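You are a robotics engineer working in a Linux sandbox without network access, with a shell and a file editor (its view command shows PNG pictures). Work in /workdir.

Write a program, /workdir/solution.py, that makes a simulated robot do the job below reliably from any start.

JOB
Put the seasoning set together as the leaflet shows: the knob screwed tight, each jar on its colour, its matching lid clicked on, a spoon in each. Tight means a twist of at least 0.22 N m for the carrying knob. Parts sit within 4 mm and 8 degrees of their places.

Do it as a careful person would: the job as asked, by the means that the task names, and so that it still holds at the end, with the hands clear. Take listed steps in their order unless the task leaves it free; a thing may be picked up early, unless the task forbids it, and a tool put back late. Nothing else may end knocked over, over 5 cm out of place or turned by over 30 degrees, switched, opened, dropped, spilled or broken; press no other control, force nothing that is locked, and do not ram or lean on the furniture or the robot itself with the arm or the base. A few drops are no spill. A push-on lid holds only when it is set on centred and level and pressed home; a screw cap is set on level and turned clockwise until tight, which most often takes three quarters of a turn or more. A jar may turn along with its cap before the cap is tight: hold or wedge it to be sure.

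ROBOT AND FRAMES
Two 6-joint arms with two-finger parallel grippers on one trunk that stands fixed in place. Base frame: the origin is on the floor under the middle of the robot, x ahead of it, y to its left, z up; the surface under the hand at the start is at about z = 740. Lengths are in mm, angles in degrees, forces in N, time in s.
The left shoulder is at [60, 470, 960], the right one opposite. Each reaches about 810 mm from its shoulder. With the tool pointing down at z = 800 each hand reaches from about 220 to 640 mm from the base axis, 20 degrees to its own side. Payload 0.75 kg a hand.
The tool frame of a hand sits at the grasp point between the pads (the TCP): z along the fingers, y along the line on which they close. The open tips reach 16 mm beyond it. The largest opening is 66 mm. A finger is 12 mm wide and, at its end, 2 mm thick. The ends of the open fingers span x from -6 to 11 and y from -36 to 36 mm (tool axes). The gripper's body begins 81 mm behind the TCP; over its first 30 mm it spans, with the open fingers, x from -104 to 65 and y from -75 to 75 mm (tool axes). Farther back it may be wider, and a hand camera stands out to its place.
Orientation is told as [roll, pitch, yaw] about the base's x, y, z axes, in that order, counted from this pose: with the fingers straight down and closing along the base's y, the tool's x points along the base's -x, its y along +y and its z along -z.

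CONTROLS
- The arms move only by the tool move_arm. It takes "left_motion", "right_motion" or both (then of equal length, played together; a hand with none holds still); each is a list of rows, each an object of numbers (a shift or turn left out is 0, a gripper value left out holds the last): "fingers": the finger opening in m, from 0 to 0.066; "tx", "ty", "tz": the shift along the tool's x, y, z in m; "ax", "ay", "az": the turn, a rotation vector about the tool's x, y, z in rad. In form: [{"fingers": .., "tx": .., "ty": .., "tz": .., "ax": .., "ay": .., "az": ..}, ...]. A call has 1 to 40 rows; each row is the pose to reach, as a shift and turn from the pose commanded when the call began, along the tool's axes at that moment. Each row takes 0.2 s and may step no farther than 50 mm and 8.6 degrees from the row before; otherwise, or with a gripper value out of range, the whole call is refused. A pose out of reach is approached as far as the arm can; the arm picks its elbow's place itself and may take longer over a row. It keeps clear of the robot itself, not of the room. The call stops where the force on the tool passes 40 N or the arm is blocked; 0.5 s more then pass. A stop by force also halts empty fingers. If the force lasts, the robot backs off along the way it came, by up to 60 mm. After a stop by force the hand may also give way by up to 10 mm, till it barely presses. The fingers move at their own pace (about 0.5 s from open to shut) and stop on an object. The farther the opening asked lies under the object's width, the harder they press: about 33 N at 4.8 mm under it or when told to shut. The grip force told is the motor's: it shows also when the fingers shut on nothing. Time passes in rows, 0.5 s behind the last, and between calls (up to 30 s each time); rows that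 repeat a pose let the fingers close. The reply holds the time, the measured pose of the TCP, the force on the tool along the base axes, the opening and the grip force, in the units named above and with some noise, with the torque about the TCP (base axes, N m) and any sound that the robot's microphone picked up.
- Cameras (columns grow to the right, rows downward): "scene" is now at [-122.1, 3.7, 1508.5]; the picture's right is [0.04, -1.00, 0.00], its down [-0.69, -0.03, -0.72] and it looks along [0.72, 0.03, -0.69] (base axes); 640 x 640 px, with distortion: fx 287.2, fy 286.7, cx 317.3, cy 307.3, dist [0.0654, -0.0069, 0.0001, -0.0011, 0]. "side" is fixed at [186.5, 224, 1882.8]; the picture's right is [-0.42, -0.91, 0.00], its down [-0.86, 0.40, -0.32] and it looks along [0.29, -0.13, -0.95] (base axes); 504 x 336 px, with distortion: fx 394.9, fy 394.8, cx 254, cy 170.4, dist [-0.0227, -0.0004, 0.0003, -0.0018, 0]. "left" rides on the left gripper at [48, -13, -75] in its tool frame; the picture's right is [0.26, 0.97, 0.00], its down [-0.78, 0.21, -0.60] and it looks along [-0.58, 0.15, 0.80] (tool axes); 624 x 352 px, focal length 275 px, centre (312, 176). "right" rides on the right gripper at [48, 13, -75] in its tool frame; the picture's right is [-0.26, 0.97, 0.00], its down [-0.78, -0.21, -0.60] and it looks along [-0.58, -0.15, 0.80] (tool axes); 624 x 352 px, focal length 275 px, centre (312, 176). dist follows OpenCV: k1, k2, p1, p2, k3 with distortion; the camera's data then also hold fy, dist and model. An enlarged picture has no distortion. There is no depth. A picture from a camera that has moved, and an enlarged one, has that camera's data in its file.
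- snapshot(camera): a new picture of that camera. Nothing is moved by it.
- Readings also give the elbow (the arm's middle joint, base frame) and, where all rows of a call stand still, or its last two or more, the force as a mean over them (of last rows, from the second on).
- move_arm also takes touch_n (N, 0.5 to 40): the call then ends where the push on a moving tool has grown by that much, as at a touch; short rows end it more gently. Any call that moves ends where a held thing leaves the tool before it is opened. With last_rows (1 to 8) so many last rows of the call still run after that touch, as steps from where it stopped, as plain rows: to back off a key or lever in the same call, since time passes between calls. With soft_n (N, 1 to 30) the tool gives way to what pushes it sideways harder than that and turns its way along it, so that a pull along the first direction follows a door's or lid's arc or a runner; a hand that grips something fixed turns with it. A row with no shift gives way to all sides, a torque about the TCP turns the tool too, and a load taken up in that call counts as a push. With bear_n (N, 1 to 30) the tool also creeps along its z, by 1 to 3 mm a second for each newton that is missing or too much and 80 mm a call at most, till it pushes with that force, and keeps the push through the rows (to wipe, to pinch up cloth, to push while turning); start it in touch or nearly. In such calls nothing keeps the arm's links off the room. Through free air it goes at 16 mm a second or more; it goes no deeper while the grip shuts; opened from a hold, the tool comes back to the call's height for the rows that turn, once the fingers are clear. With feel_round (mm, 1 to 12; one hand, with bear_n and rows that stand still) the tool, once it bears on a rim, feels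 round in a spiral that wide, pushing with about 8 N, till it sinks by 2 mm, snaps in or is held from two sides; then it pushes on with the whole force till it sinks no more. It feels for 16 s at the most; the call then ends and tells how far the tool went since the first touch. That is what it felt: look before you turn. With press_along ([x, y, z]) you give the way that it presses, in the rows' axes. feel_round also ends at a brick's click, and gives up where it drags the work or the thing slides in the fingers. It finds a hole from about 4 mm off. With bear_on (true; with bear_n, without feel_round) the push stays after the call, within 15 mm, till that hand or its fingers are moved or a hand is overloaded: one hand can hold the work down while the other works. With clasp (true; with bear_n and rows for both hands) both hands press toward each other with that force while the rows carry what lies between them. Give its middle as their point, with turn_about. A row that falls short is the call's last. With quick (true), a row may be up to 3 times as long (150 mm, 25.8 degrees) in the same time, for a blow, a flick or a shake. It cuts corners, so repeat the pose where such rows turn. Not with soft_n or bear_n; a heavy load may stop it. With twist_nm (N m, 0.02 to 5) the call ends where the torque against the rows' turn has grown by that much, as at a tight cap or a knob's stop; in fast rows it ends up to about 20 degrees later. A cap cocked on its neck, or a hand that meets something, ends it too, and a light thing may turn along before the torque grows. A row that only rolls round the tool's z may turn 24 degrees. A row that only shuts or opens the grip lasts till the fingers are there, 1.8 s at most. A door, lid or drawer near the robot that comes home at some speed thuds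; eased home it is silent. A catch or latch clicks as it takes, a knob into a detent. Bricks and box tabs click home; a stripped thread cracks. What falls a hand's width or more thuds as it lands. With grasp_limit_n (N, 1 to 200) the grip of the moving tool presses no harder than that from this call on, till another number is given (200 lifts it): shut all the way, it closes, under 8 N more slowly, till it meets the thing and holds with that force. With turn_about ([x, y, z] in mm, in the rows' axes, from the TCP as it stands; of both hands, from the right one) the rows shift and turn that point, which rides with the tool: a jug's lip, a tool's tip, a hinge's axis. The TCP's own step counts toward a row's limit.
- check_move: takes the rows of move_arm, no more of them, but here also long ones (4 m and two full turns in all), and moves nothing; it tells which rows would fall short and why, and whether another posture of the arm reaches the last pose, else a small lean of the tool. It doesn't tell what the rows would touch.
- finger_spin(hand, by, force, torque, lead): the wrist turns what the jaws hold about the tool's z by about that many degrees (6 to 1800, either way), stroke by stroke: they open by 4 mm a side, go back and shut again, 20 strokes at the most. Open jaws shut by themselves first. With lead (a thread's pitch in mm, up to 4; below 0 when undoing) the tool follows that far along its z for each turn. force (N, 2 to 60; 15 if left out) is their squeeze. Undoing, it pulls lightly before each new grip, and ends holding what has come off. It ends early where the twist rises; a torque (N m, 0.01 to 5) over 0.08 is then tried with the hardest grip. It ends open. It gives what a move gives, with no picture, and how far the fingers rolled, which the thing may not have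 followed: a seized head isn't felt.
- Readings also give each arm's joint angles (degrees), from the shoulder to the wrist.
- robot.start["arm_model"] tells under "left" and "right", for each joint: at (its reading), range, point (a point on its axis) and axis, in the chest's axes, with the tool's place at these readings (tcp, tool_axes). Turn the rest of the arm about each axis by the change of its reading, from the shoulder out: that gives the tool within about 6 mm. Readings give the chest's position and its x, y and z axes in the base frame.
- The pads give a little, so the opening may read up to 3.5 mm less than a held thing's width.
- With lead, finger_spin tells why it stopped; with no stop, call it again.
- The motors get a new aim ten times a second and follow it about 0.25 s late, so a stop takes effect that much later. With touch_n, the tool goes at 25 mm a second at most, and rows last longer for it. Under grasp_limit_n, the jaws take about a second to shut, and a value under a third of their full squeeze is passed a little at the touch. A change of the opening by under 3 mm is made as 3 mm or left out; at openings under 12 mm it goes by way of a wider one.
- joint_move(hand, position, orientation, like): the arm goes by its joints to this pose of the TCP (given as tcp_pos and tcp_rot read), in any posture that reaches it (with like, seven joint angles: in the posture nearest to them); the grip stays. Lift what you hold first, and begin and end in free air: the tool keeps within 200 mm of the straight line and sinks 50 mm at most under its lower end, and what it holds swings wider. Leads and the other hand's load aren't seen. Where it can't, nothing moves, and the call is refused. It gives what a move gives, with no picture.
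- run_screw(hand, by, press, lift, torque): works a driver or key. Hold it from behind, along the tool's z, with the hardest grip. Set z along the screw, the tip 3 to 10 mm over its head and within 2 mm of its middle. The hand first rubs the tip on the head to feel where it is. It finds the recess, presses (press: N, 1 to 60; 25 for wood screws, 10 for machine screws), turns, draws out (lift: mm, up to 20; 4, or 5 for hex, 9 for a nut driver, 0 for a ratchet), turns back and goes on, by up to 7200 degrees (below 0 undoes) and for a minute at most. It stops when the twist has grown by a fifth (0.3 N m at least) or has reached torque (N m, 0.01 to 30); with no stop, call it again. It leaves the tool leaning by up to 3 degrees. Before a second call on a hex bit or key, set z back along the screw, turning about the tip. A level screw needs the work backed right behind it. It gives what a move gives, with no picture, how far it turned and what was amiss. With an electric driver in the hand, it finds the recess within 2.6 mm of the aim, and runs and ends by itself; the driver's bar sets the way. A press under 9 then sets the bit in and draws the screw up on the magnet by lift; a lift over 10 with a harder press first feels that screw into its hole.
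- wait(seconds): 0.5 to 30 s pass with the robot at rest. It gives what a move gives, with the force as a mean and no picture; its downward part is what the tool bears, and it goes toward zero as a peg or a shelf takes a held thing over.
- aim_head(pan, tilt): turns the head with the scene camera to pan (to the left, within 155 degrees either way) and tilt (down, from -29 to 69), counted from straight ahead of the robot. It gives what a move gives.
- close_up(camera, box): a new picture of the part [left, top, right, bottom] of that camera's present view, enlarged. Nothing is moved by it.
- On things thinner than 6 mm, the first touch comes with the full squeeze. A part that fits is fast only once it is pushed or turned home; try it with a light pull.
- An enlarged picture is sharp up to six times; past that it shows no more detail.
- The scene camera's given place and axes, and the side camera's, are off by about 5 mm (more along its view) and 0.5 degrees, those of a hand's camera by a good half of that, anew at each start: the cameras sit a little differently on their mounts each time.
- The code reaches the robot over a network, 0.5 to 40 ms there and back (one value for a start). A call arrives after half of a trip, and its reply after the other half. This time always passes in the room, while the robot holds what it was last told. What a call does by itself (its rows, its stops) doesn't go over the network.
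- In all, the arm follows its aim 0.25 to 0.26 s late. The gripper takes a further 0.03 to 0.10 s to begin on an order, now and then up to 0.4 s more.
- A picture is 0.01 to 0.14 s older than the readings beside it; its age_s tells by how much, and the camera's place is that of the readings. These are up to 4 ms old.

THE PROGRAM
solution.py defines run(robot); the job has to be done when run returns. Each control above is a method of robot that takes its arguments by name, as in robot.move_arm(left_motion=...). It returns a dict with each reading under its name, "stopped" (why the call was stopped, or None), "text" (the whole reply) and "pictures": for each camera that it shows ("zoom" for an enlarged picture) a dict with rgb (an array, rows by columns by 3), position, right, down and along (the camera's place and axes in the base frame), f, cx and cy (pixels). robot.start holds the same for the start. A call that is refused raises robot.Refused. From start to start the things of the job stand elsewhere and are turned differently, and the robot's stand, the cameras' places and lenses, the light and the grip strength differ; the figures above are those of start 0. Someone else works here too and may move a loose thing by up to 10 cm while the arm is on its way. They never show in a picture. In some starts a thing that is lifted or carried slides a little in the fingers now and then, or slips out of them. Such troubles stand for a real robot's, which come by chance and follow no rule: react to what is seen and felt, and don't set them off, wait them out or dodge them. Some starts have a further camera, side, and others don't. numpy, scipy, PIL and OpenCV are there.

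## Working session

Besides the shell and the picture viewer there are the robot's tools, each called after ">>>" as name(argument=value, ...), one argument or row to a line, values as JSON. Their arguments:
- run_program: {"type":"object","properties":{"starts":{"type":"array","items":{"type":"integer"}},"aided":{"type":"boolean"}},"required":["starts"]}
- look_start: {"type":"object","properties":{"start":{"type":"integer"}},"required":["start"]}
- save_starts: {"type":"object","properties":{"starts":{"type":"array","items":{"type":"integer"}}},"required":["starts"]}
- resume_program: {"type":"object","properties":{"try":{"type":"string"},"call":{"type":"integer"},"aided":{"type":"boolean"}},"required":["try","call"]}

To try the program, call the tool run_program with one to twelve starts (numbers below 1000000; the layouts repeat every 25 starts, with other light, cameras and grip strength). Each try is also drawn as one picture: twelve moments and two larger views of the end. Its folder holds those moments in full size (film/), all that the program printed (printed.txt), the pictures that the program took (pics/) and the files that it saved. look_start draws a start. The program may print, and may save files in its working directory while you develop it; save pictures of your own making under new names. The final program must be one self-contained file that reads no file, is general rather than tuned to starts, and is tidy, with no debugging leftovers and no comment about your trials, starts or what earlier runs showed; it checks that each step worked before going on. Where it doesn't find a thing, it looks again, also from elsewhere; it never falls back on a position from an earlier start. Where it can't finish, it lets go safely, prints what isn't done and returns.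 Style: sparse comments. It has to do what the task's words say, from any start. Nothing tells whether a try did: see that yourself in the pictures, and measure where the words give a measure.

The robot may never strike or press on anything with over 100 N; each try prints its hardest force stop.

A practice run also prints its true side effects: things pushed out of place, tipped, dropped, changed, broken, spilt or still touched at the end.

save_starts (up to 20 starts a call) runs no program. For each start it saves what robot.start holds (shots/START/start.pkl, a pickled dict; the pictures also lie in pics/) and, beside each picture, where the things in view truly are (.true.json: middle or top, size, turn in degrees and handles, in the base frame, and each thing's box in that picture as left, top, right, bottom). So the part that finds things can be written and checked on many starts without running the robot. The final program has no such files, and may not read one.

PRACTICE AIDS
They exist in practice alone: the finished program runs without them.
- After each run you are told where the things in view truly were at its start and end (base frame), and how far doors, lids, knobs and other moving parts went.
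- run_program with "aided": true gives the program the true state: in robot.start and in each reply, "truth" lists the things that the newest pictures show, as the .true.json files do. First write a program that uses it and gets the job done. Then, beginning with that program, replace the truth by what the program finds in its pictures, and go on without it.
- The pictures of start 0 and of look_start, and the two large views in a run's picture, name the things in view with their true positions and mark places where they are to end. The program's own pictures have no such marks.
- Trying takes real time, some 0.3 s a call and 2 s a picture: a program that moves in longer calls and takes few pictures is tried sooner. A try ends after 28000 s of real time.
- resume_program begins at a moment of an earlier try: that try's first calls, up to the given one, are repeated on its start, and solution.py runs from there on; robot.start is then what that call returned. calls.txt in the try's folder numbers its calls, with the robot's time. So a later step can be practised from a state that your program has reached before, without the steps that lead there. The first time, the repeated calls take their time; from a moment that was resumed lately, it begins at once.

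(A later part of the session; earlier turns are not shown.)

>>> resume_program(
  try="064_start137",
  call=55,
  aided=true,
)

```text
start 137: the program ran to its end; ended at 221 s after 35 calls; force stops 0; side effects: none; picture: runs/065_start137/film.png
truly, at the start (base frame, mm): seasoning stand base middle [567.0, -78.0, 815.0], turned -100.0 degrees; short spacer middle [358.0, 165.0, 748.0], turned 89.0 degrees; jar guard middle [493.0, 126.0, 754.0], turned -89.0 degrees; long spacer middle [638.0, 137.0, 775.0], turned -12.0 degrees; red spoon jar middle [346.0, -216.0, 775.0], turned -58.0 degrees; stopper spoon middle [593.0, 307.0, 756.0], turned -169.0 degrees; yellow spoon jar middle [522.0, -224.0, 775.0], turned 111.0 degrees; stopper spoon middle [307.0, 233.0, 755.0], turned 35.0 degrees; green spoon jar middle [444.0, -328.0, 775.0], turned 65.0 degrees; stopper spoon middle [415.0, 322.0, 756.0], turned 90.0 degrees; blue spoon jar middle [628.0, -287.0, 775.0], turned -151.0 degrees; stopper spoon middle [325.0, 344.0, 755.0], turned 62.0 degrees; carrying knob middle [395.0, -114.0, 756.0], turned -171.0 degrees; red jar lid middle [472.0, -491.0, 747.0], turned 0.0 degrees; yellow jar lid middle [252.0, -97.0, 747.0], turned -61.0 degrees; green jar lid middle [532.0, -399.0, 747.0], turned -80.0 degrees
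truly, at the end (base frame, mm): seasoning stand base middle [567.0, -78.0, 815.0], turned -100.0 degrees; short spacer middle [358.0, 165.0, 748.0], turned 89.0 degrees; jar guard middle [493.0, 126.0, 754.0], turned -89.0 degrees; long spacer middle [638.0, 137.0, 775.0], turned -12.0 degrees; red spoon jar middle [346.0, -216.0, 775.0], turned -58.0 degrees; stopper spoon middle [593.0, 307.0, 756.0], turned -169.0 degrees; yellow spoon jar middle [522.0, -224.0, 775.0], turned 111.0 degrees; stopper spoon middle [307.0, 233.0, 755.0], turned 35.0 degrees; green spoon jar middle [444.0, -328.0, 775.0], turned 65.0 degrees; stopper spoon middle [415.0, 322.0, 756.0], turned 90.0 degrees; blue spoon jar middle [628.0, -287.0, 775.0], turned -151.0 degrees; stopper spoon middle [325.0, 344.0, 755.0], turned 62.0 degrees; carrying knob middle [395.0, -114.0, 756.0], turned -171.0 degrees; red jar lid middle [472.0, -491.0, 747.0], turned 0.0 degrees; yellow jar lid middle [252.0, -97.0, 747.0], turned -61.0 degrees; green jar lid middle [532.0, -399.0, 747.0], turned -80.0 degrees
true 0 plain 0.47 [361. 168. 746.] [1.   0.02 0.03] 275 [0.57, 0.63] 0.36
true 0 zoom 0.64 [361. 168. 747.] [ 1.   -0.02  0.05] 686 [0.65, 0.69] 0.6
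true 1 plain 0.51 [360. 169. 747.] [ 1.   -0.02  0.05] 275 [0.67, 0.22] 0.43
true 1 zoom 0.6 [360. 168. 749.] [ 1.   -0.02  0.04] 645 [0.72, 0.5] 0.6
true 2 plain 0.58 [361. 168. 747.] [ 1.   -0.04  0.05] 275 [0.44, 0.17] 0.46
true 2 zoom 0.6 [361. 169. 749.] [ 1.   -0.02  0.03] 686 [0.6, 0.3] 0.54
true 3 plain 0.53 [362. 165. 752.] [ 0.98  0.11 -0.17] 275 [0.4, 0.17] 0.58
true 3 zoom 0.59 [361. 168. 747.] [-1.  0. -0.] 686 [0.61, 0.58] 0.59
false1 0 plain 0.3 [214. 156. 787.] [ 0.25 -0.97  0.01] 275 [0.25, 0.06] 0.38
false1 0 zoom 0.22 [237. 166. 751.] [ 0.25 -0.97  0.02] 672 [0.12, 0.03] 0.15
false1 1 plain 0.26 [220. 190. 751.] [ 0.07 -0.99 -0.08] 275 [0.2, 0.18] 0.3
false1 1 zoom 0.25 [185. 148. 750.] [ 0.7   0.07 -0.71] 686 [0.4, 0.01] 0.44
false2 0 plain 0.32 [ 237. -508.  754.] [-1.    0.03  0.07] 275 [0.26, 0.08] 0.21
false2 0 zoom 0.17 [ 231. -488.  747.] [-0.97  0.26  0.  ] 686 [0.06, 0.15] 0.09
false2 1 plain 0.34 [ 232. -499.  752.] [-0.28 -0.96  0.07] 275 [0.55, 0.31] 0.27
false2 1 zoom 0.25 [ 238. -478.  752.] [-0.52 -0.85  0.01] 657 [0.16, 0.04] 0.11
```

```bash
cd /workdir; wc -l src/*; cat src/60_eyes*
```

```text
   208 src/10_geom.py
   137 src/20_shapes.py
   279 src/30_vision.py
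   137 src/35_search.py
   269 src/40_arm.py
   105 src/50_room.py
   330 src/60_eyes.py
   439 src/70_hands.py
   522 src/80_job.py
  2426 total
# ---------------------------------------------------------------- getting about and keeping track of things

TURNS = np.arange(0, 360, 7.5)


def strain(q, load=0.0):
    """How awkward a posture is. With the elbow nearly straight, friction reads as a large force."""
    return (q[..., 5] / 130) ** 2 + (q[..., 3] / 70) ** 2 + (np.maximum(58 + 50 * load - q[..., 2], 0) / 14) ** 2


class Eyes:
    """Knows where the things and the obstacles are, and moves the hands between them."""

    def __init__(self, robot):
        self.robot = robot
        self.arms = self.left, self.right = Arm(robot, 'left'), Arm(robot, 'right')
        self.left.other, self.right.other = self.right, self.left
        self.things, self.missing, self.hints, self.head = [], [], [], None
        self.surface, self.clutter = np.zeros(CELLS, np.uint8), np.zeros(CELLS, np.float32)
        self.failures, self.random, self.unsearched = 0, np.random.default_rng(0), np.ones(CELLS)

    def varied(self, cost):
        """Costs that are shaken more after each failure, so that a new try differs from the last."""
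        return cost + min(self.failures, 3) * 1.2 * self.random.random(np.shape(cost))

    def others(self, thing):
        return [t for t in self.things if t is not thing]

    def holder(self, thing):
        return next((arm for arm in self.arms if arm.tool in thing.chain()), None)

    def heights(self, without=()):
        clouds = [apply(t.world, t.shape.cloud()) for t in self.things if not self.holder(t) and t not in without]
        return np.max([SURROUNDINGS, self.clutter, stamped(np.vstack(clouds + [np.zeros((1, 3))]))], 0)

    def relief(self, without=(), arm=None):
        heights = self.heights(without)
        if arm is not None and not arm.parked:
            heights = np.maximum(heights, grown(stamped(arm.outline(arm.tool.T, arm.width)), 8))
        return Relief(heights)

    def route(self, arm, T, width):
        """The rise, swing and fall that lead to a pose over everything in the way, no higher than needed."""
        relief, ends, routes = self.relief(), np.array([arm.goal, arm.ik(T, 601)]), []
        for level in [*np.arange(arm.fk(ends)[:, 2, 3].min(), 1100, 15), 1100, 1150]:
            rise, fall = (arm.climb(q, level) for q in ends)
            swing = arm.swing(rise[-1], fall[-1])
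            points = arm.outline(arm.fk(np.linspace(rise[-1], fall[-1], len(swing) * (1 if arm.held else 2))), width)
            if relief.open(points).all() or level >= 1100:
                gaps = arm.other.gap(np.concatenate([arm.outline(arm.fk(np.array(rise + fall)), width), points]))
                routes.append((gaps.min() - min(gaps[0], gaps[len(rise)]), gaps.min(), rise, swing, fall))
                if routes[-1][0] > -3:
                    break
        loss, gap, rise, swing, fall = max(routes, key=lambda r: r[0])
        if loss < -3 and gap < 15:
            raise Mishap(f'the {arm.other.side} arm is in the way')
        if arm.held and arm.other.parked:
            poses = self.skim(arm, arm.fk(np.array(rise[-1:] + swing)), arm.fk(ends)[:, 2, 3], relief)
            if arm.reaches(poses).all():
                rise, fall = (arm.climb(q, level) for q, level in zip(ends, poses[[0, -1], 2, 3]))
                swing = list(arm.ik(poses[1:]))
        return rise[1:], swing, fall[-2::-1]

    def skim(self, arm, poses, end_levels, relief):
        """Sinks a way to rise no sooner and fall no later than it must, so that a carried thing cannot drop far."""
        levels, rows = poses[:, 2, 3] - relief.headroom(arm.outline(poses, arm.width)) + 4, np.arange(len(poses))
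        levels[[0, -1]] = np.maximum(levels[[0, -1]], end_levels)
        levels = (levels - 25 * np.maximum(np.abs(rows[:, None] - rows) - 1, 0)).max(1)
        levels = np.minimum(np.maximum.accumulate(levels), np.maximum.accumulate(levels[::-1])[::-1])
        return shifted(poses, np.outer(np.minimum(levels - poses[:, 2, 3], 0), UP))

    def travel(self, arm, T, width=None):
        rise, swing, fall = self.route(arm, T, max(arm.width, width or 0))
        arm.bias = np.zeros(6)
        if not arm.synced or width is not None and abs(width - arm.width) > 2:
            arm.follow(rise)
            rise = []
        if not arm.synced:
            arm.sync()
        arm.follow(rise + swing + fall, width)
        if norm(arm.miss()) > 11 + 20 * arm.load:
            arm.resume()
            raise Mishap(f'the {arm.side} arm did not arrive')

    def park(self, *arms):
        for arm in sorted(arms, key=lambda a: -a.tool.pos[2]):
            if not arm.parked:
                self.travel(arm, pose((300, 560 * arm.sign, 1040), TOOL_DOWN), None if arm.held else WIDE)
                arm.parked = True

    def viewpoints(self, arm, point, distance, tilts, spins=(0,)):
        """Poses from which the hand camera sees the point clear of the fingers, and their costs."""
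        spot = apply(arm.camera.T, distance * unit((0, -0.33, 1)))
        grid = np.array(list(itertools.product(TURNS[::2], tilts, spins)), float)
        R = rot(2, grid[:, 0]) @ rot(1, 180 - grid[:, 1]) @ rot(2, grid[:, 2])
        poses = pose(point - R @ spot, R)
        poses = poses[arm.reaches(poses)]
        poses = poses[self.relief(arm=arm.other).open(arm.outline(poses, WIDE))]
        return poses, strain(arm.ik(poses))

    def overview(self):
        """The whole work area, joined from enlarged pictures of the head camera."""
        self.park(*self.arms)
        if self.head is None:
            self.robot.aim_head(pan=0, tilt=45)
            picture = self.robot.snapshot(camera='scene')['pictures']['scene']
            self.head = Frame(camera_pose(picture))
            view = View(picture, self.head)
            uv = view.project(list(itertools.product((185, 810), (-590, 620), (TABLE, TABLE + 110))))
            lo, hi, side = np.maximum(uv.min(0), 0), np.minimum(uv.max(0), view.size), round(view.f / 2)
            columns, rows = (np.linspace(a, b - side, int(np.ceil((b - a - 8) / (side - 8)))) for a, b in zip(lo, hi))
            self.tiles = [[int(x), int(y), int(x) + side, int(y) + side] for x in columns for y in rows]
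        tiles = [self.robot.close_up(camera='scene', box=box)['pictures']['zoom'] for box in self.tiles]
        return View(mosaic(tiles), self.head, [TRUNK])

    def group(self, thing):
        """The thing and all that it carries."""
        return [t for t in self.things if thing in t.chain()]

    def lose(self, thing):
        for each in self.group(thing):
            each.attach(None)
            if not each.doubtful:
                each.doubtful, each.lost_at, each.not_at = True, each.middle, []
                self.unsearched[:] = 1
            self.things.remove(each)
            self.missing.append(each)

    def admit(self, thing, score):
        self.missing.remove(thing)
        self.things.append(thing)
        if not thing.doubtful and score > FOUND:
            self.clutter = unexplained(self.clutter, [thing])
        thing.doubtful |= score < SURE or thing.upright == (thing.kind == 'spoon')

    def take_stock(self, view, needed=FOUND):
        """Searches the view for all that is missing; weak matches are kept as hints."""
        absent = set()
        for thing in list(self.missing):
            last = thing.T
            score = 0 if thing.name in absent else search([view], thing, self.things, self.surface)
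            if score > needed:
                self.admit(thing, score)
                self.note('found ' + thing.name, view, [Outline(view, thing, self.things)], thing.middle.round(), round(score, 2))
            else:
                self.hints.append((score, thing, thing.T))
                thing.T = last
                absent.add(thing.name)

    def track(self, view, thing, reach=120):
        """Follows a large thing, with all that it carries, that may have been pushed; tells how well it then fits."""
        last, results = thing.T, []
        for turn, radius in [(0, 8)] + [(turn, reach) for turn in (0, 9, -9, 18, -18, 27, -27, 36, -36, 45)]:
            thing.T = last @ flat(0, 0, turn, 0)
            for shift in (radius, 4):
                free = {thing: freedom((shift, shift, 0.5), (0.2, 0.2, 3))}
                outlines, _ = fit([(view, self.group(thing), shift)], free, self.things)
            results.append((support(outlines), thing.T))
            if results[-1][0] > 0.6:
                break
        score, thing.T = max(results, key=lambda r: r[0])
        return score

    def survey(self):
        """Checks from the head that the loose things are where they were, and searches for those that are not."""
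        view = self.overview()
        for thing in [t for t in self.things if t.parent is None]:
            last, others = thing.T, self.others(thing)
            if thing.kind in ('stand', 'rack', 'peg board'):
                self.track(view, thing)
            elif thing.pos[2] < TABLE + 50 and view.visible(apply(last, thing.shape.cloud(6.0)), others).mean() > 0.75:
                if refine([view], thing, others) < FOUND - 0.05:
                    thing.T = last
                    self.lose(thing)
        self.take_stock(view)
        return view

    def hunt(self, things, overview, enough=any):
        """Searches with the hand cameras until enough of the things turn up, in the likeliest places first."""
        near = (grown(self.surface, 15) > 0) & (self.heights() < 30 + 35 * (self.clutter > 0))
        spots = GRID[::10, ::10][near[::10, ::10]] + 12 * UP
        spots = spots[np.all((spots[:, :2] > AREA[0]) & (spots[:, :2] < AREA[1]), 1)]
        odds = np.where(overview.visible(spots, self.things, -8.0), 0.01, 1.0) + 0.3 * (self.clutter[cells(spots)] > 0)
        for thing in things:
            if thing.lost_at is not None:
                odds += 0.5 * (norm((spots - thing.lost_at)[:, :2]) < 110)
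        close = norm(spots[:, None] - spots) < 90
        for _ in range(14):
            if enough(thing in self.things for thing in things):
                return
            worth = odds * self.unsearched[cells(spots)]
            i = np.argmax((close @ worth) * (worth > 0.3 * worth.max()))
            arm, patch = min(self.arms, key=lambda a: a.radial(spots[i])), spots[close[i]]
            self.unsearched[cells(patch)] *= 0.5
            self.park(arm.other)
            poses, cost = self.viewpoints(arm, spots[i], 260, (0, 15, 30, 45), (-60, 0, 60))
            poses, cost = poses[np.argsort(cost)[:70]], np.sort(cost)[:70]
            seen = [view.visible(patch, self.things, -4.0) & view.inside(view.project(patch), 30)
                    for view in map(arm.view_from, poses)]
            if seen:
                best = np.argmax(np.dot(seen, worth[close[i]]) / (1 + 0.05 * cost))
                self.travel(arm, poses[best], WIDE)
                self.note('hunt', None, None, spots[i])
                self.take_stock(arm.still(), FOUND + 0.03)
                self.unsearched[cells(patch[seen[best]])] *= 0.02

    def look_at(self, arm, thing, near=np.zeros((0, 4, 4))):
        """Brings the hand's camera to see the thing: from one of the near poses if they do, else from a new side."""
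        near = near[arm.reaches(near)]
        near = near[self.relief(arm=arm.other).open(arm.outline(near, WIDE))]
        poses, cost = self.viewpoints(arm, thing.middle, 210, (0, 15, 30, 45, 55), (-60, 0, 60))
        cost += 7 + 3 * poses[:, 2, 2] + 6 * ramp(norm((poses @ arm.camera.T)[:, :3, 3] - arm.camera.pos), 170, 60)
        best = np.argsort(cost)[:40]
        poses, cost = np.concatenate([near, poses[best]]), np.r_[0.1 * np.arange(len(near)), cost[best]]
        if not len(poses):
            raise Mishap(f'the {arm.side} hand cannot get a view of the {thing.name}')
        points = apply(thing.world, thing.shape.cloud(thing.shape.radius / 3))
        seen = [(view.visible(points, self.others(thing), -1.0) & view.inside(view.project(points), 12)).mean()
                for view in map(arm.view_from, poses)]
        cost += 4 * thing.peered_into(apply(poses, arm.mount[:3, 3]))
        self.travel(arm, poses[np.argmin(self.varied(cost) + 14 * ramp(np.array(seen), 0.8, 0))], WIDE)

    def examine(self, thing):
        """Settles how a thing rests by looking at it closely from two sides."""
        arm, views = min(self.arms, key=lambda a: a.radial(thing.pos)), []
        self.park(arm.other)
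        for _ in range(2):
            self.look_at(arm, thing)
            views.append(arm.still())
        last = thing.T
        score = settle(views, thing, self.others(thing))
        for view in views:  #!
            self.note('examine ' + thing.name, view, [Outline(view, thing, self.things)], round(score, 2), thing.middle.round(), thing.axis.round(2))
        if score < 0.41 - 0.02 * min(self.failures, 3):
            thing.T = last
            thing.not_at.append((thing.middle, max(score, 0) / SURE))
            self.lose(thing)
            raise Mishap(f'the {thing.name} is not where it seemed to be')
        thing.doubtful = False
        if self.failures:
            # Low clutter right beside the thing is most likely the thing itself, or a shadow.
            beside = grown(stamped(apply(thing.world, thing.shape.cloud())), 7 + 3 * min(self.failures, 3)) > 0
            self.clutter = carve(np.where(beside & (self.clutter < 55), 0, self.clutter), views, self.things)

    def locate(self, *things):
        """Those of these things whose place is known, after a search if need be; failing that, the best hint."""
        if not any(thing in self.things for thing in things):
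            self.hints = []
            self.hunt(things, self.survey())
        found = [thing for thing in things if thing in self.things]
        if found:
            return found
        score, thing, T = max((hint for hint in self.hints if hint[1] in things), key=lambda hint: hint[0])
        if score < 0.25:
            raise Mishap(f'the {thing.name} is nowhere to be seen')
        thing.T = T
        self.admit(thing, score)
        self.note('hint', None, None, thing.name, thing.middle.round(), round(score, 2))
        return [thing]

    def calibrate_camera(self, arm):
        """Finds where the camera sits on the hand from the look of the open fingers."""
        picture = self.robot.close_up(camera=arm.side, box=[170, 50, 454, 210])['pictures']['zoom']
        results = []
        for depth in (0, -3.5, 3.5, -7, 7):
            arm.camera.T = arm.mount @ pose((0, 0, depth))
            outlines, _ = fit([(View(picture, arm.camera), list(arm.fingers.values()), 6)],
                              {arm.camera: freedom((2.5, 2.5, 3.5), 0.2)})
            results.append((support(outlines), arm.camera.T))
        arm.camera.T = max(results, key=lambda r: r[0])[1]

    def solve_offsets(self, sightings, overview):
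        """Finds the joints' offsets from where the tools were seen to be, and shifts the scene to suit."""
        centre = flat(500, 0)
        prior = np.r_[np.tile((1, 1, 1, 3, 3, 3), 2), 10, 10, 1]

        def shift(x):
            return centre @ flat(*x[12:], 0) @ inv(centre)

        def misfit(x):
            rows = [x / prior]
            for arm, reading, view, whiten in sightings:
                tool = arm.fk(reading + (x[:6] if arm is self.left else x[6:12]))
                rows.append(whiten @ to_twist(inv(shift(x) @ view.camera.parent.T) @ tool))
            return np.concatenate(rows)

        x = least_squares(misfit, np.zeros(15), loss='soft_l1', f_scale=2).x
        for frame in self.things + [overview.camera] + [s[2].camera.parent for s in sightings]:
            frame.T = shift(x) @ frame.T
        self.left.adjust(x[:6])
        self.right.adjust(x[6:12])

    def calibrate_arms(self, stand, overview):
        """Looks at the things from several postures to learn the joints' offsets; returns the views."""
        sightings = []
        for arm in self.arms:
            self.park(arm.other)
            marks = [t for t in self.things if t.kind in ('lid', 'guard', 'rack')]
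            marks.sort(key=lambda t: arm.radial(t.pos))
            poses, first = [], []
            for mark in [stand] + marks[:3 if arm is self.right else 2]:
                found, cost = self.viewpoints(arm, mark.pos + 25 * UP, 270, (0, 15, 30, 45), (-70, 0, 70))
                cost += 3 * (found[:, 2, 3] < TABLE + POST_TOP + 15)
                poses += list(found[np.argsort(cost)][np.sort(cost) < 3])
                first = first or len(poses)
            q, chosen = arm.ik(np.array(poses)) * (2, 1.5, 1.5, 1, 1, 0.7), [0]
            while len(chosen) < 7:
                chosen.append(np.argmax(norm(q[:first if len(chosen) < 4 else None, None] - q[chosen]).min(1)))
            for k, i in enumerate(chosen[:2] + sorted(chosen[2:], key=lambda i: q[i, 5] * np.sign(-q[chosen[1], 5]))):
                with contextlib.suppress(Mishap):
                    self.travel(arm, poses[i], WIDE)
                view = arm.still()
                tool, bodies = view.camera.parent, [stand] if k < 2 else self.things
                for radius in (50 if k < 2 else 20, 0):
                    outlines, spread = fit([(view, bodies, radius)], {tool: freedom(8, 3)}, self.things)
                self.note('calibrate', view, outlines)
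                if support(outlines) > 0.5:
                    whiten = np.linalg.inv(np.linalg.cholesky(2 * spread[tool] + freedom(0.8, 0.2) ** 2))
                    sightings.append((arm, arm.q - arm.offset, view, whiten))
                    self.solve_offsets(sightings, overview)
            if sum(s[0] is arm for s in sightings) < 5:
                raise Mishap(f'the things do not look right from the {arm.side} hand')
        views = [s[2] for s in sightings]
        free = {self.head: freedom(4, 0.4), **{thing: thing.resting(3) for thing in self.things},
                **{view.camera.parent: freedom(2, 0.5) for view in views}}
        fit([(view, self.things, 0) for view in views + [overview]], free)
        self.solve_offsets(sightings, overview)
        return views
```

```bash
cd /workdir; cat src/40_arm*
```

```text
# ---------------------------------------------------------------- the arms

UPPER_ARM, FOREARM, HAND, ELBOW_BEND = 305.9, 300.0, 199.7, 11.31
LOWEST, HIGHEST = np.array([[-100, -98, 28, -125, 11, -168], [100, 68.5, 165, 125, 121, 168]], float)
SAG = np.array([0, 0.118, 0.086, 0.6, 0.38, 0])           # degrees per N m of the arm's own weight
GIVE = np.array([0, 0.27, 0.25, 2.0, 1.0, 0])             # degrees per N m of a load
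FRICTION = np.array([0.13, 0.65, 0.33, 0.1, 0.15, 0.18])  # degrees by which a joint trails its aim
TOOL_DOWN = np.diag([-1.0, 1.0, -1.0])
WIDE = 66.0


class Mishap(Exception):
    """A step that did not work and may be tried again."""


def eased(count):
    """Fractions of a way that start and end gently, about `count` at full pace."""
    steps = np.ones(int(np.ceil(max(count - 1, 0))) + 2)
    steps[[0, -1]] = 0.6, 0.4
    return np.cumsum(steps) / steps.sum()


def gripper_points(width):
    keel = PALM.cloud(4.0)[np.abs(PALM.cloud(4.0)[:, 1]) < 4] * (1, 0, 1)
    rim = list(itertools.product((-25, 22), range(-75, 76, 10), [-81]))
    fingers = [shape.cloud(6.0) + (0, side * width / 2, 0) for side, shape in FINGERS.items()]
    return np.vstack([PALM.cloud(10.0), np.unique(keel[keel[:, 2] > -125], axis=0), rim] + fingers)


class Arm:
    """One arm. Its joints q are the true ones: the readings plus calibrated offsets."""

    def __init__(self, robot, side):
        self.robot, self.side, self.sign = robot, side, 1 if side == 'left' else -1
        self.shoulder = np.array([60, 470 * self.sign, 960.0])
        self.offset, self.bias, self.way, self.load = np.zeros(6), np.zeros(6), np.zeros(6), 0.0
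        self.tool, self.held, self.hold, self.parked, self.clicked = Frame(pose()), None, None, False, False
        self.fingers, self.unreached = {s: Frame(pose(), self.tool, FINGERS[s]) for s in FINGERS}, []
        self.body = [Frame(pose(), self.tool, PALM), *self.fingers.values()]
        self.read(robot.start)
        self.mount = inv(self.tool.T) @ camera_pose(robot.start['pictures'][side])
        self.camera = Frame(self.mount.copy(), self.tool)
        self.resume()

    def links(self, q):
        """The tool's pose, the joints' axes, the wrist and the elbow."""
        A = rot(2, q[..., 0])
        B = A @ rot(1, q[..., 1] + q[..., 2])
        C = B @ rot(2, q[..., 3])
        R = C @ rot(1, q[..., 4]) @ rot(2, q[..., 5])
        elbow = self.shoulder + (A @ rot(1, q[..., 1] + ELBOW_BEND))[..., 2] * UPPER_ARM
        wrist = elbow + B[..., 2] * FOREARM
        axes = A[..., 2], A[..., 1], A[..., 1], B[..., 2], C[..., 1], R[..., 2]
        return pose(wrist + R[..., 2] * HAND, R), axes, wrist, elbow

    def radial(self, points):
        return norm((points - self.shoulder)[..., :2])

    def fk(self, q):
        return self.links(q)[0]

    def ik(self, T, stretch=605.5):
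        R = T[..., :3, :3]
        w = T[..., :3, 3] - R[..., 2] * HAND - self.shoulder
        d = np.clip(norm(w), np.abs(w[..., 2]) + 20, stretch)
        bend = np.arccos(np.clip((d * d - UPPER_ARM ** 2 - FOREARM ** 2) / (2 * UPPER_ARM * FOREARM), -1, 1))
        lean = np.arccos(w[..., 2] / d) - np.arctan2(FOREARM * np.sin(bend), UPPER_ARM + FOREARM * np.cos(bend))
        M = (rot(2, heading(w)) @ rot(1, (lean + bend) / DEG)).swapaxes(-1, -2) @ R
        return np.stack([heading(w), lean / DEG - ELBOW_BEND, bend / DEG + ELBOW_BEND, heading(M[..., 2]),
                         np.arccos(np.clip(M[..., 2, 2], -1, 1)) / DEG,
                         np.arctan2(M[..., 2, 1], -M[..., 2, 0]) / DEG], -1)

    def reaches(self, T):
        q, wrist = self.ik(T), apply(T, (0, 0, -HAND))
        clear_of_body = (wrist[..., 0] > 170 + 50 * ramp(wrist[..., 2], 1020, 980)) | (self.sign * wrist[..., 1] > 300)
        return np.all((q > LOWEST) & (q < HIGHEST), -1) & clear_of_body

    def balks(self, T):
        """How often the arm has stopped short of poses like these."""
        marks = (0, 0, 0), (60, 0, -100), (-60, 0, -100)
        return sum(norm(apply(T, marks) - apply(aim, marks)).max(-1) < 50 for aim in self.unreached)

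    def droop(self, q):
        T, axes, wrist, elbow = self.links(q)
        pivots = self.shoulder, self.shoulder, elbow, wrist, wrist, wrist

        def torques(point):
            return np.array([np.cross(UP, point - pivot) @ axis for pivot, axis in zip(pivots, axes)]) * 9.81e-3

        own = 0.9 * (torques(elbow) + torques(wrist)) * (0, 1, 1, 0, 0, 0) + 0.8 * torques(apply(T, (-8, 0, -100)))
        return SAG * own + GIVE * self.load * torques(T[:3, 3])

    def read(self, reply):
        roll, pitch, yaw = reply[self.side + '_tcp_rot']
        reading = pose(reply[self.side + '_tcp_pos'], rot(2, yaw) @ rot(1, pitch) @ rot(0, roll) @ TOOL_DOWN)
        self.q = self.ik(reading, 605.9) + self.offset
        self.tool.T = self.fk(self.q)
        self.width, self.twist = reply[self.side + '_gripper_width'], -reading[:3, 2] @ reply[self.side + '_ft_torque']
        self.clicked |= any(sound in str(reply.get('heard')) for sound in ('click', 'snap'))
        for s, finger in self.fingers.items():
            finger.T = pose((0, s * self.width / 2, 0))
        return reply

    def adjust(self, offset):
        change, self.offset = offset - self.offset, offset
        self.q, self.goal, self.wish = self.q + change, self.goal + change, self.wish + change
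        self.tool.T = self.fk(self.q)

    def aim_for(self, q):
        return self.fk(q - self.offset - self.droop(q) + FRICTION * self.way + self.bias)

    def resume(self):
        """Takes up from where the arm stands, after a call that left its command unknown."""
        self.goal, self.wish, self.synced = self.q, self.q + self.bias, False
        self.aim = self.aim_for(self.q)

    def sync(self):
        """Makes the robot's commanded pose known again by an absolute move."""
        aim = self.aim_for(self.goal)
        turn = Rotation.from_matrix(aim[:3, :3] @ TOOL_DOWN).as_euler('xyz', degrees=True)
        like = np.insert(self.goal * [-self.sign, 1, 1, -self.sign, 1, -self.sign], 2, 0)
        try:
            self.read(self.robot.joint_move(hand=self.side, position=aim[:3, 3].tolist(), orientation=turn.tolist(),
                                            like=like.tolist()))
            self.aim, self.synced = aim, True
        except self.robot.Refused:
            pass

    def send(self, aims, width=None, **options):
        """Commands these poses in one call; tells what cut it short, if anything did."""
        rows = []
        for aim in aims:
            twist = to_twist(inv(self.aim) @ aim) * [1e-3, 1e-3, 1e-3, 1, 1, 1]
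            rows.append(dict(zip(('tx', 'ty', 'tz', 'ax', 'ay', 'az'), twist.tolist())))
            if width is not None:
                rows[-1]['fingers'] = float(np.clip(width, 0, WIDE)) / 1000
        reply = self.read(self.robot.move_arm(**{self.side + '_motion': rows}, **options))
        self.aim, self.parked = aims[-1], False
        short = next((key for key in reply if 'out of reach' in key), None)
        if short:
            self.unreached.append(self.aim)
        stopped = reply['stopped'] or short
        if stopped:
            self.load = max(self.load, 0)
            self.resume()
        return stopped

    def follow(self, path, width=None):
        """Runs through joint positions, aiming so as to make up for sag and friction."""
        aims = [self.aim]
        for q in path:
            change = q + self.bias - self.wish
            self.way = np.where(np.abs(change) > 0.015, np.sign(change), self.way)
            self.goal, self.wish, last = q, q + self.bias, aims[-1]
            step = to_twist(inv(last) @ self.aim_for(q))
            parts = int(max(norm(step[:3]) / 48, norm(step[3:]) / DEG / 8.3)) + 1
            aims += [last @ from_twist(step * (k + 1) / parts) for k in range(parts)]
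        aims = aims[1:]
        while aims:
            count = next((k for k, aim in enumerate(aims[:40]) if norm(to_twist(inv(self.aim) @ aim)[3:]) > 2.7), 40)
            stopped = self.send(aims[:count], width)
            if stopped or norm((self.aim_for(self.q) - self.aim)[:3, 3]) > 25:
                self.resume()
                self.sync()
                raise Mishap(f'the {self.side} arm did not get through: {stopped or "it fell short"}')
            aims = aims[count:]

    def straight(self, q, end, pace=30.0):
        """Joint positions that lead the tool from q to a pose in a straight line."""
        start = self.fk(q)
        step = to_twist(inv(start) @ end)
        count = max(norm(step[:3]) / pace, norm(step[3:]) / DEG / (pace / 5))
        path = self.ik(np.array([start @ from_twist(step * s) for s in eased(count)]), 601)
        return list(np.clip(q + wrap(path - q), LOWEST - (9, 1, 9, 40, 99, 2), HIGHEST + (9, 1, 9, 40, 0, 2)))

    def climb(self, q, level):
        """Joint positions that lead from q, itself included, straight up to that level."""
        T = self.fk(q)
        return [q] + (self.straight(q, shifted(T, (level - T[2, 3]) * UP)) if level > T[2, 3] + 1 else [])

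    def swing(self, a, b):
        """Joint positions from a to b, each joint at an even pace; a gentle one if a thing is carried."""
        poses = self.fk(np.linspace(a, b, 13))
        steps = np.array([to_twist(inv(p) @ r) for p, r in zip(poses, poses[1:])])
        count = 12 * max(norm(steps[:, :3]).max() / 42, norm(steps[:, 3:]).max() / DEG / 7.5, abs(b[2] - a[2]) / 100)
        return [a + (b - a) * s for s in eased(count * (2.4 if self.held else 1))]

    def move(self, T, pace=30.0, width=None):
        self.follow(self.straight(self.goal, T, pace), width)

    def lift(self, by, pace=15.0, aside=0):
        self.move(shifted(self.fk(self.goal), by * UP + aside), pace)

    def roll(self, to, pace, **options):
        """Turns the last joint alone to that angle; tells why it stopped, if it did."""
        turn = to - self.goal[5]
        aims = self.aim @ flat(0, 0, turn * eased(abs(turn) / pace), 0)
        self.goal, self.wish = self.goal + np.eye(6)[5] * turn, self.wish + np.eye(6)[5] * turn
        return self.send(aims, **options)

    def press(self, force):
        """Pushes straight down by aiming beyond the goal as far as that force would bend the arm."""
        start, end, aims = self.load, -force / 9.81, []
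        for self.load in start + (end - start) * eased(3 * abs(end - start)):
            aims.append(self.aim_for(self.goal))
        return self.send(aims)

    def miss(self, point=(0, 0, 10)):
        return apply(self.tool.T, point) - apply(self.fk(self.goal), point)

    def trim(self, point=(0, 0, 10), gain=0.7):
        """Lets waist, shoulder and wrist make up, in the next move, for what the point now misses."""
        joints = [0, 1, 4]
        nudged = apply(self.fk(self.goal + np.eye(6)[joints]), point) - apply(self.fk(self.goal), point)
        miss = np.maximum(self.miss(point), (-9, -9, -3))
        change = np.linalg.solve(nudged @ nudged.T + 0.3 * np.eye(3), nudged @ -miss)
        self.bias[joints] += np.clip(gain * change, -1.5, 1.5)

    def rest(self):
        """Stops pressing: aims at where the tool is."""
        self.goal, self.wish, self.way = self.q, self.q + self.bias, np.zeros(6)
        self.follow([self.goal])

    def grip(self, width):
        self.send([self.aim], width)
        for _ in range(3):
            before = self.width
            if abs(before - width) < 2.5:
                break
            self.send([self.aim])
            if abs(self.width - before) < 0.4:
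                break

    def view(self, points=None, zoom=2.5):
        """A picture from the hand camera, enlarged round the points if any are given."""
        if points is None:
            picture = self.robot.snapshot(camera=self.side)['pictures'][self.side]
        else:
            P = apply(inv(self.camera.world), points)
            box = crop(P[:, :2] / np.maximum(P[:, 2:], 20) * 275 + (312, 176), (624, 352), zoom)
            picture = self.robot.close_up(camera=self.side, box=box)['pictures']['zoom']
        return View(picture, self.camera, [*self.fingers.values(), *self.other.body])

    def view_from(self, T, picture=None):
        """A view that stays where it is, with the tool at T; blank if no picture is given."""
        tool = Frame(T.copy())
        picture = picture or {'rgb': np.zeros((352, 624, 3)), 'f': 275, 'cx': 312, 'cy': 176}
        return View(picture, Frame(self.camera.T, tool), [Frame(f.T, tool, f.shape) for f in self.fingers.values()])

    def still(self):
        picture = self.view().picture
        return self.view_from(self.tool.T, picture)

    def outline(self, T, width, held=True):
        """Points on the gripper, the forearm and what is held, for these tool poses."""
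        parts = [gripper_points(width)]
        if held and self.held:
            parts.append(apply(self.held.T, self.held.shape.cloud(7.0)))
        _, _, wrist, elbow = self.links(self.ik(T))
        line = wrist[..., None, :] + (elbow - wrist)[..., None, :] * np.linspace(0, 1, 16)[:, None]
        forearm = [line + corner for corner in itertools.product((-25, 25), (-25, 25), (-40, 30))]
        return np.concatenate([apply(T, np.vstack(parts)), line - 40 * UP] + forearm, -2)

    def gap(self, points):
        """How near each set of points comes to this arm, up to 40 mm."""
        tree = cKDTree(self.outline(self.tool.T, self.width))
        return np.minimum(tree.query(points, distance_upper_bound=40)[0].min(-1), 40)
```

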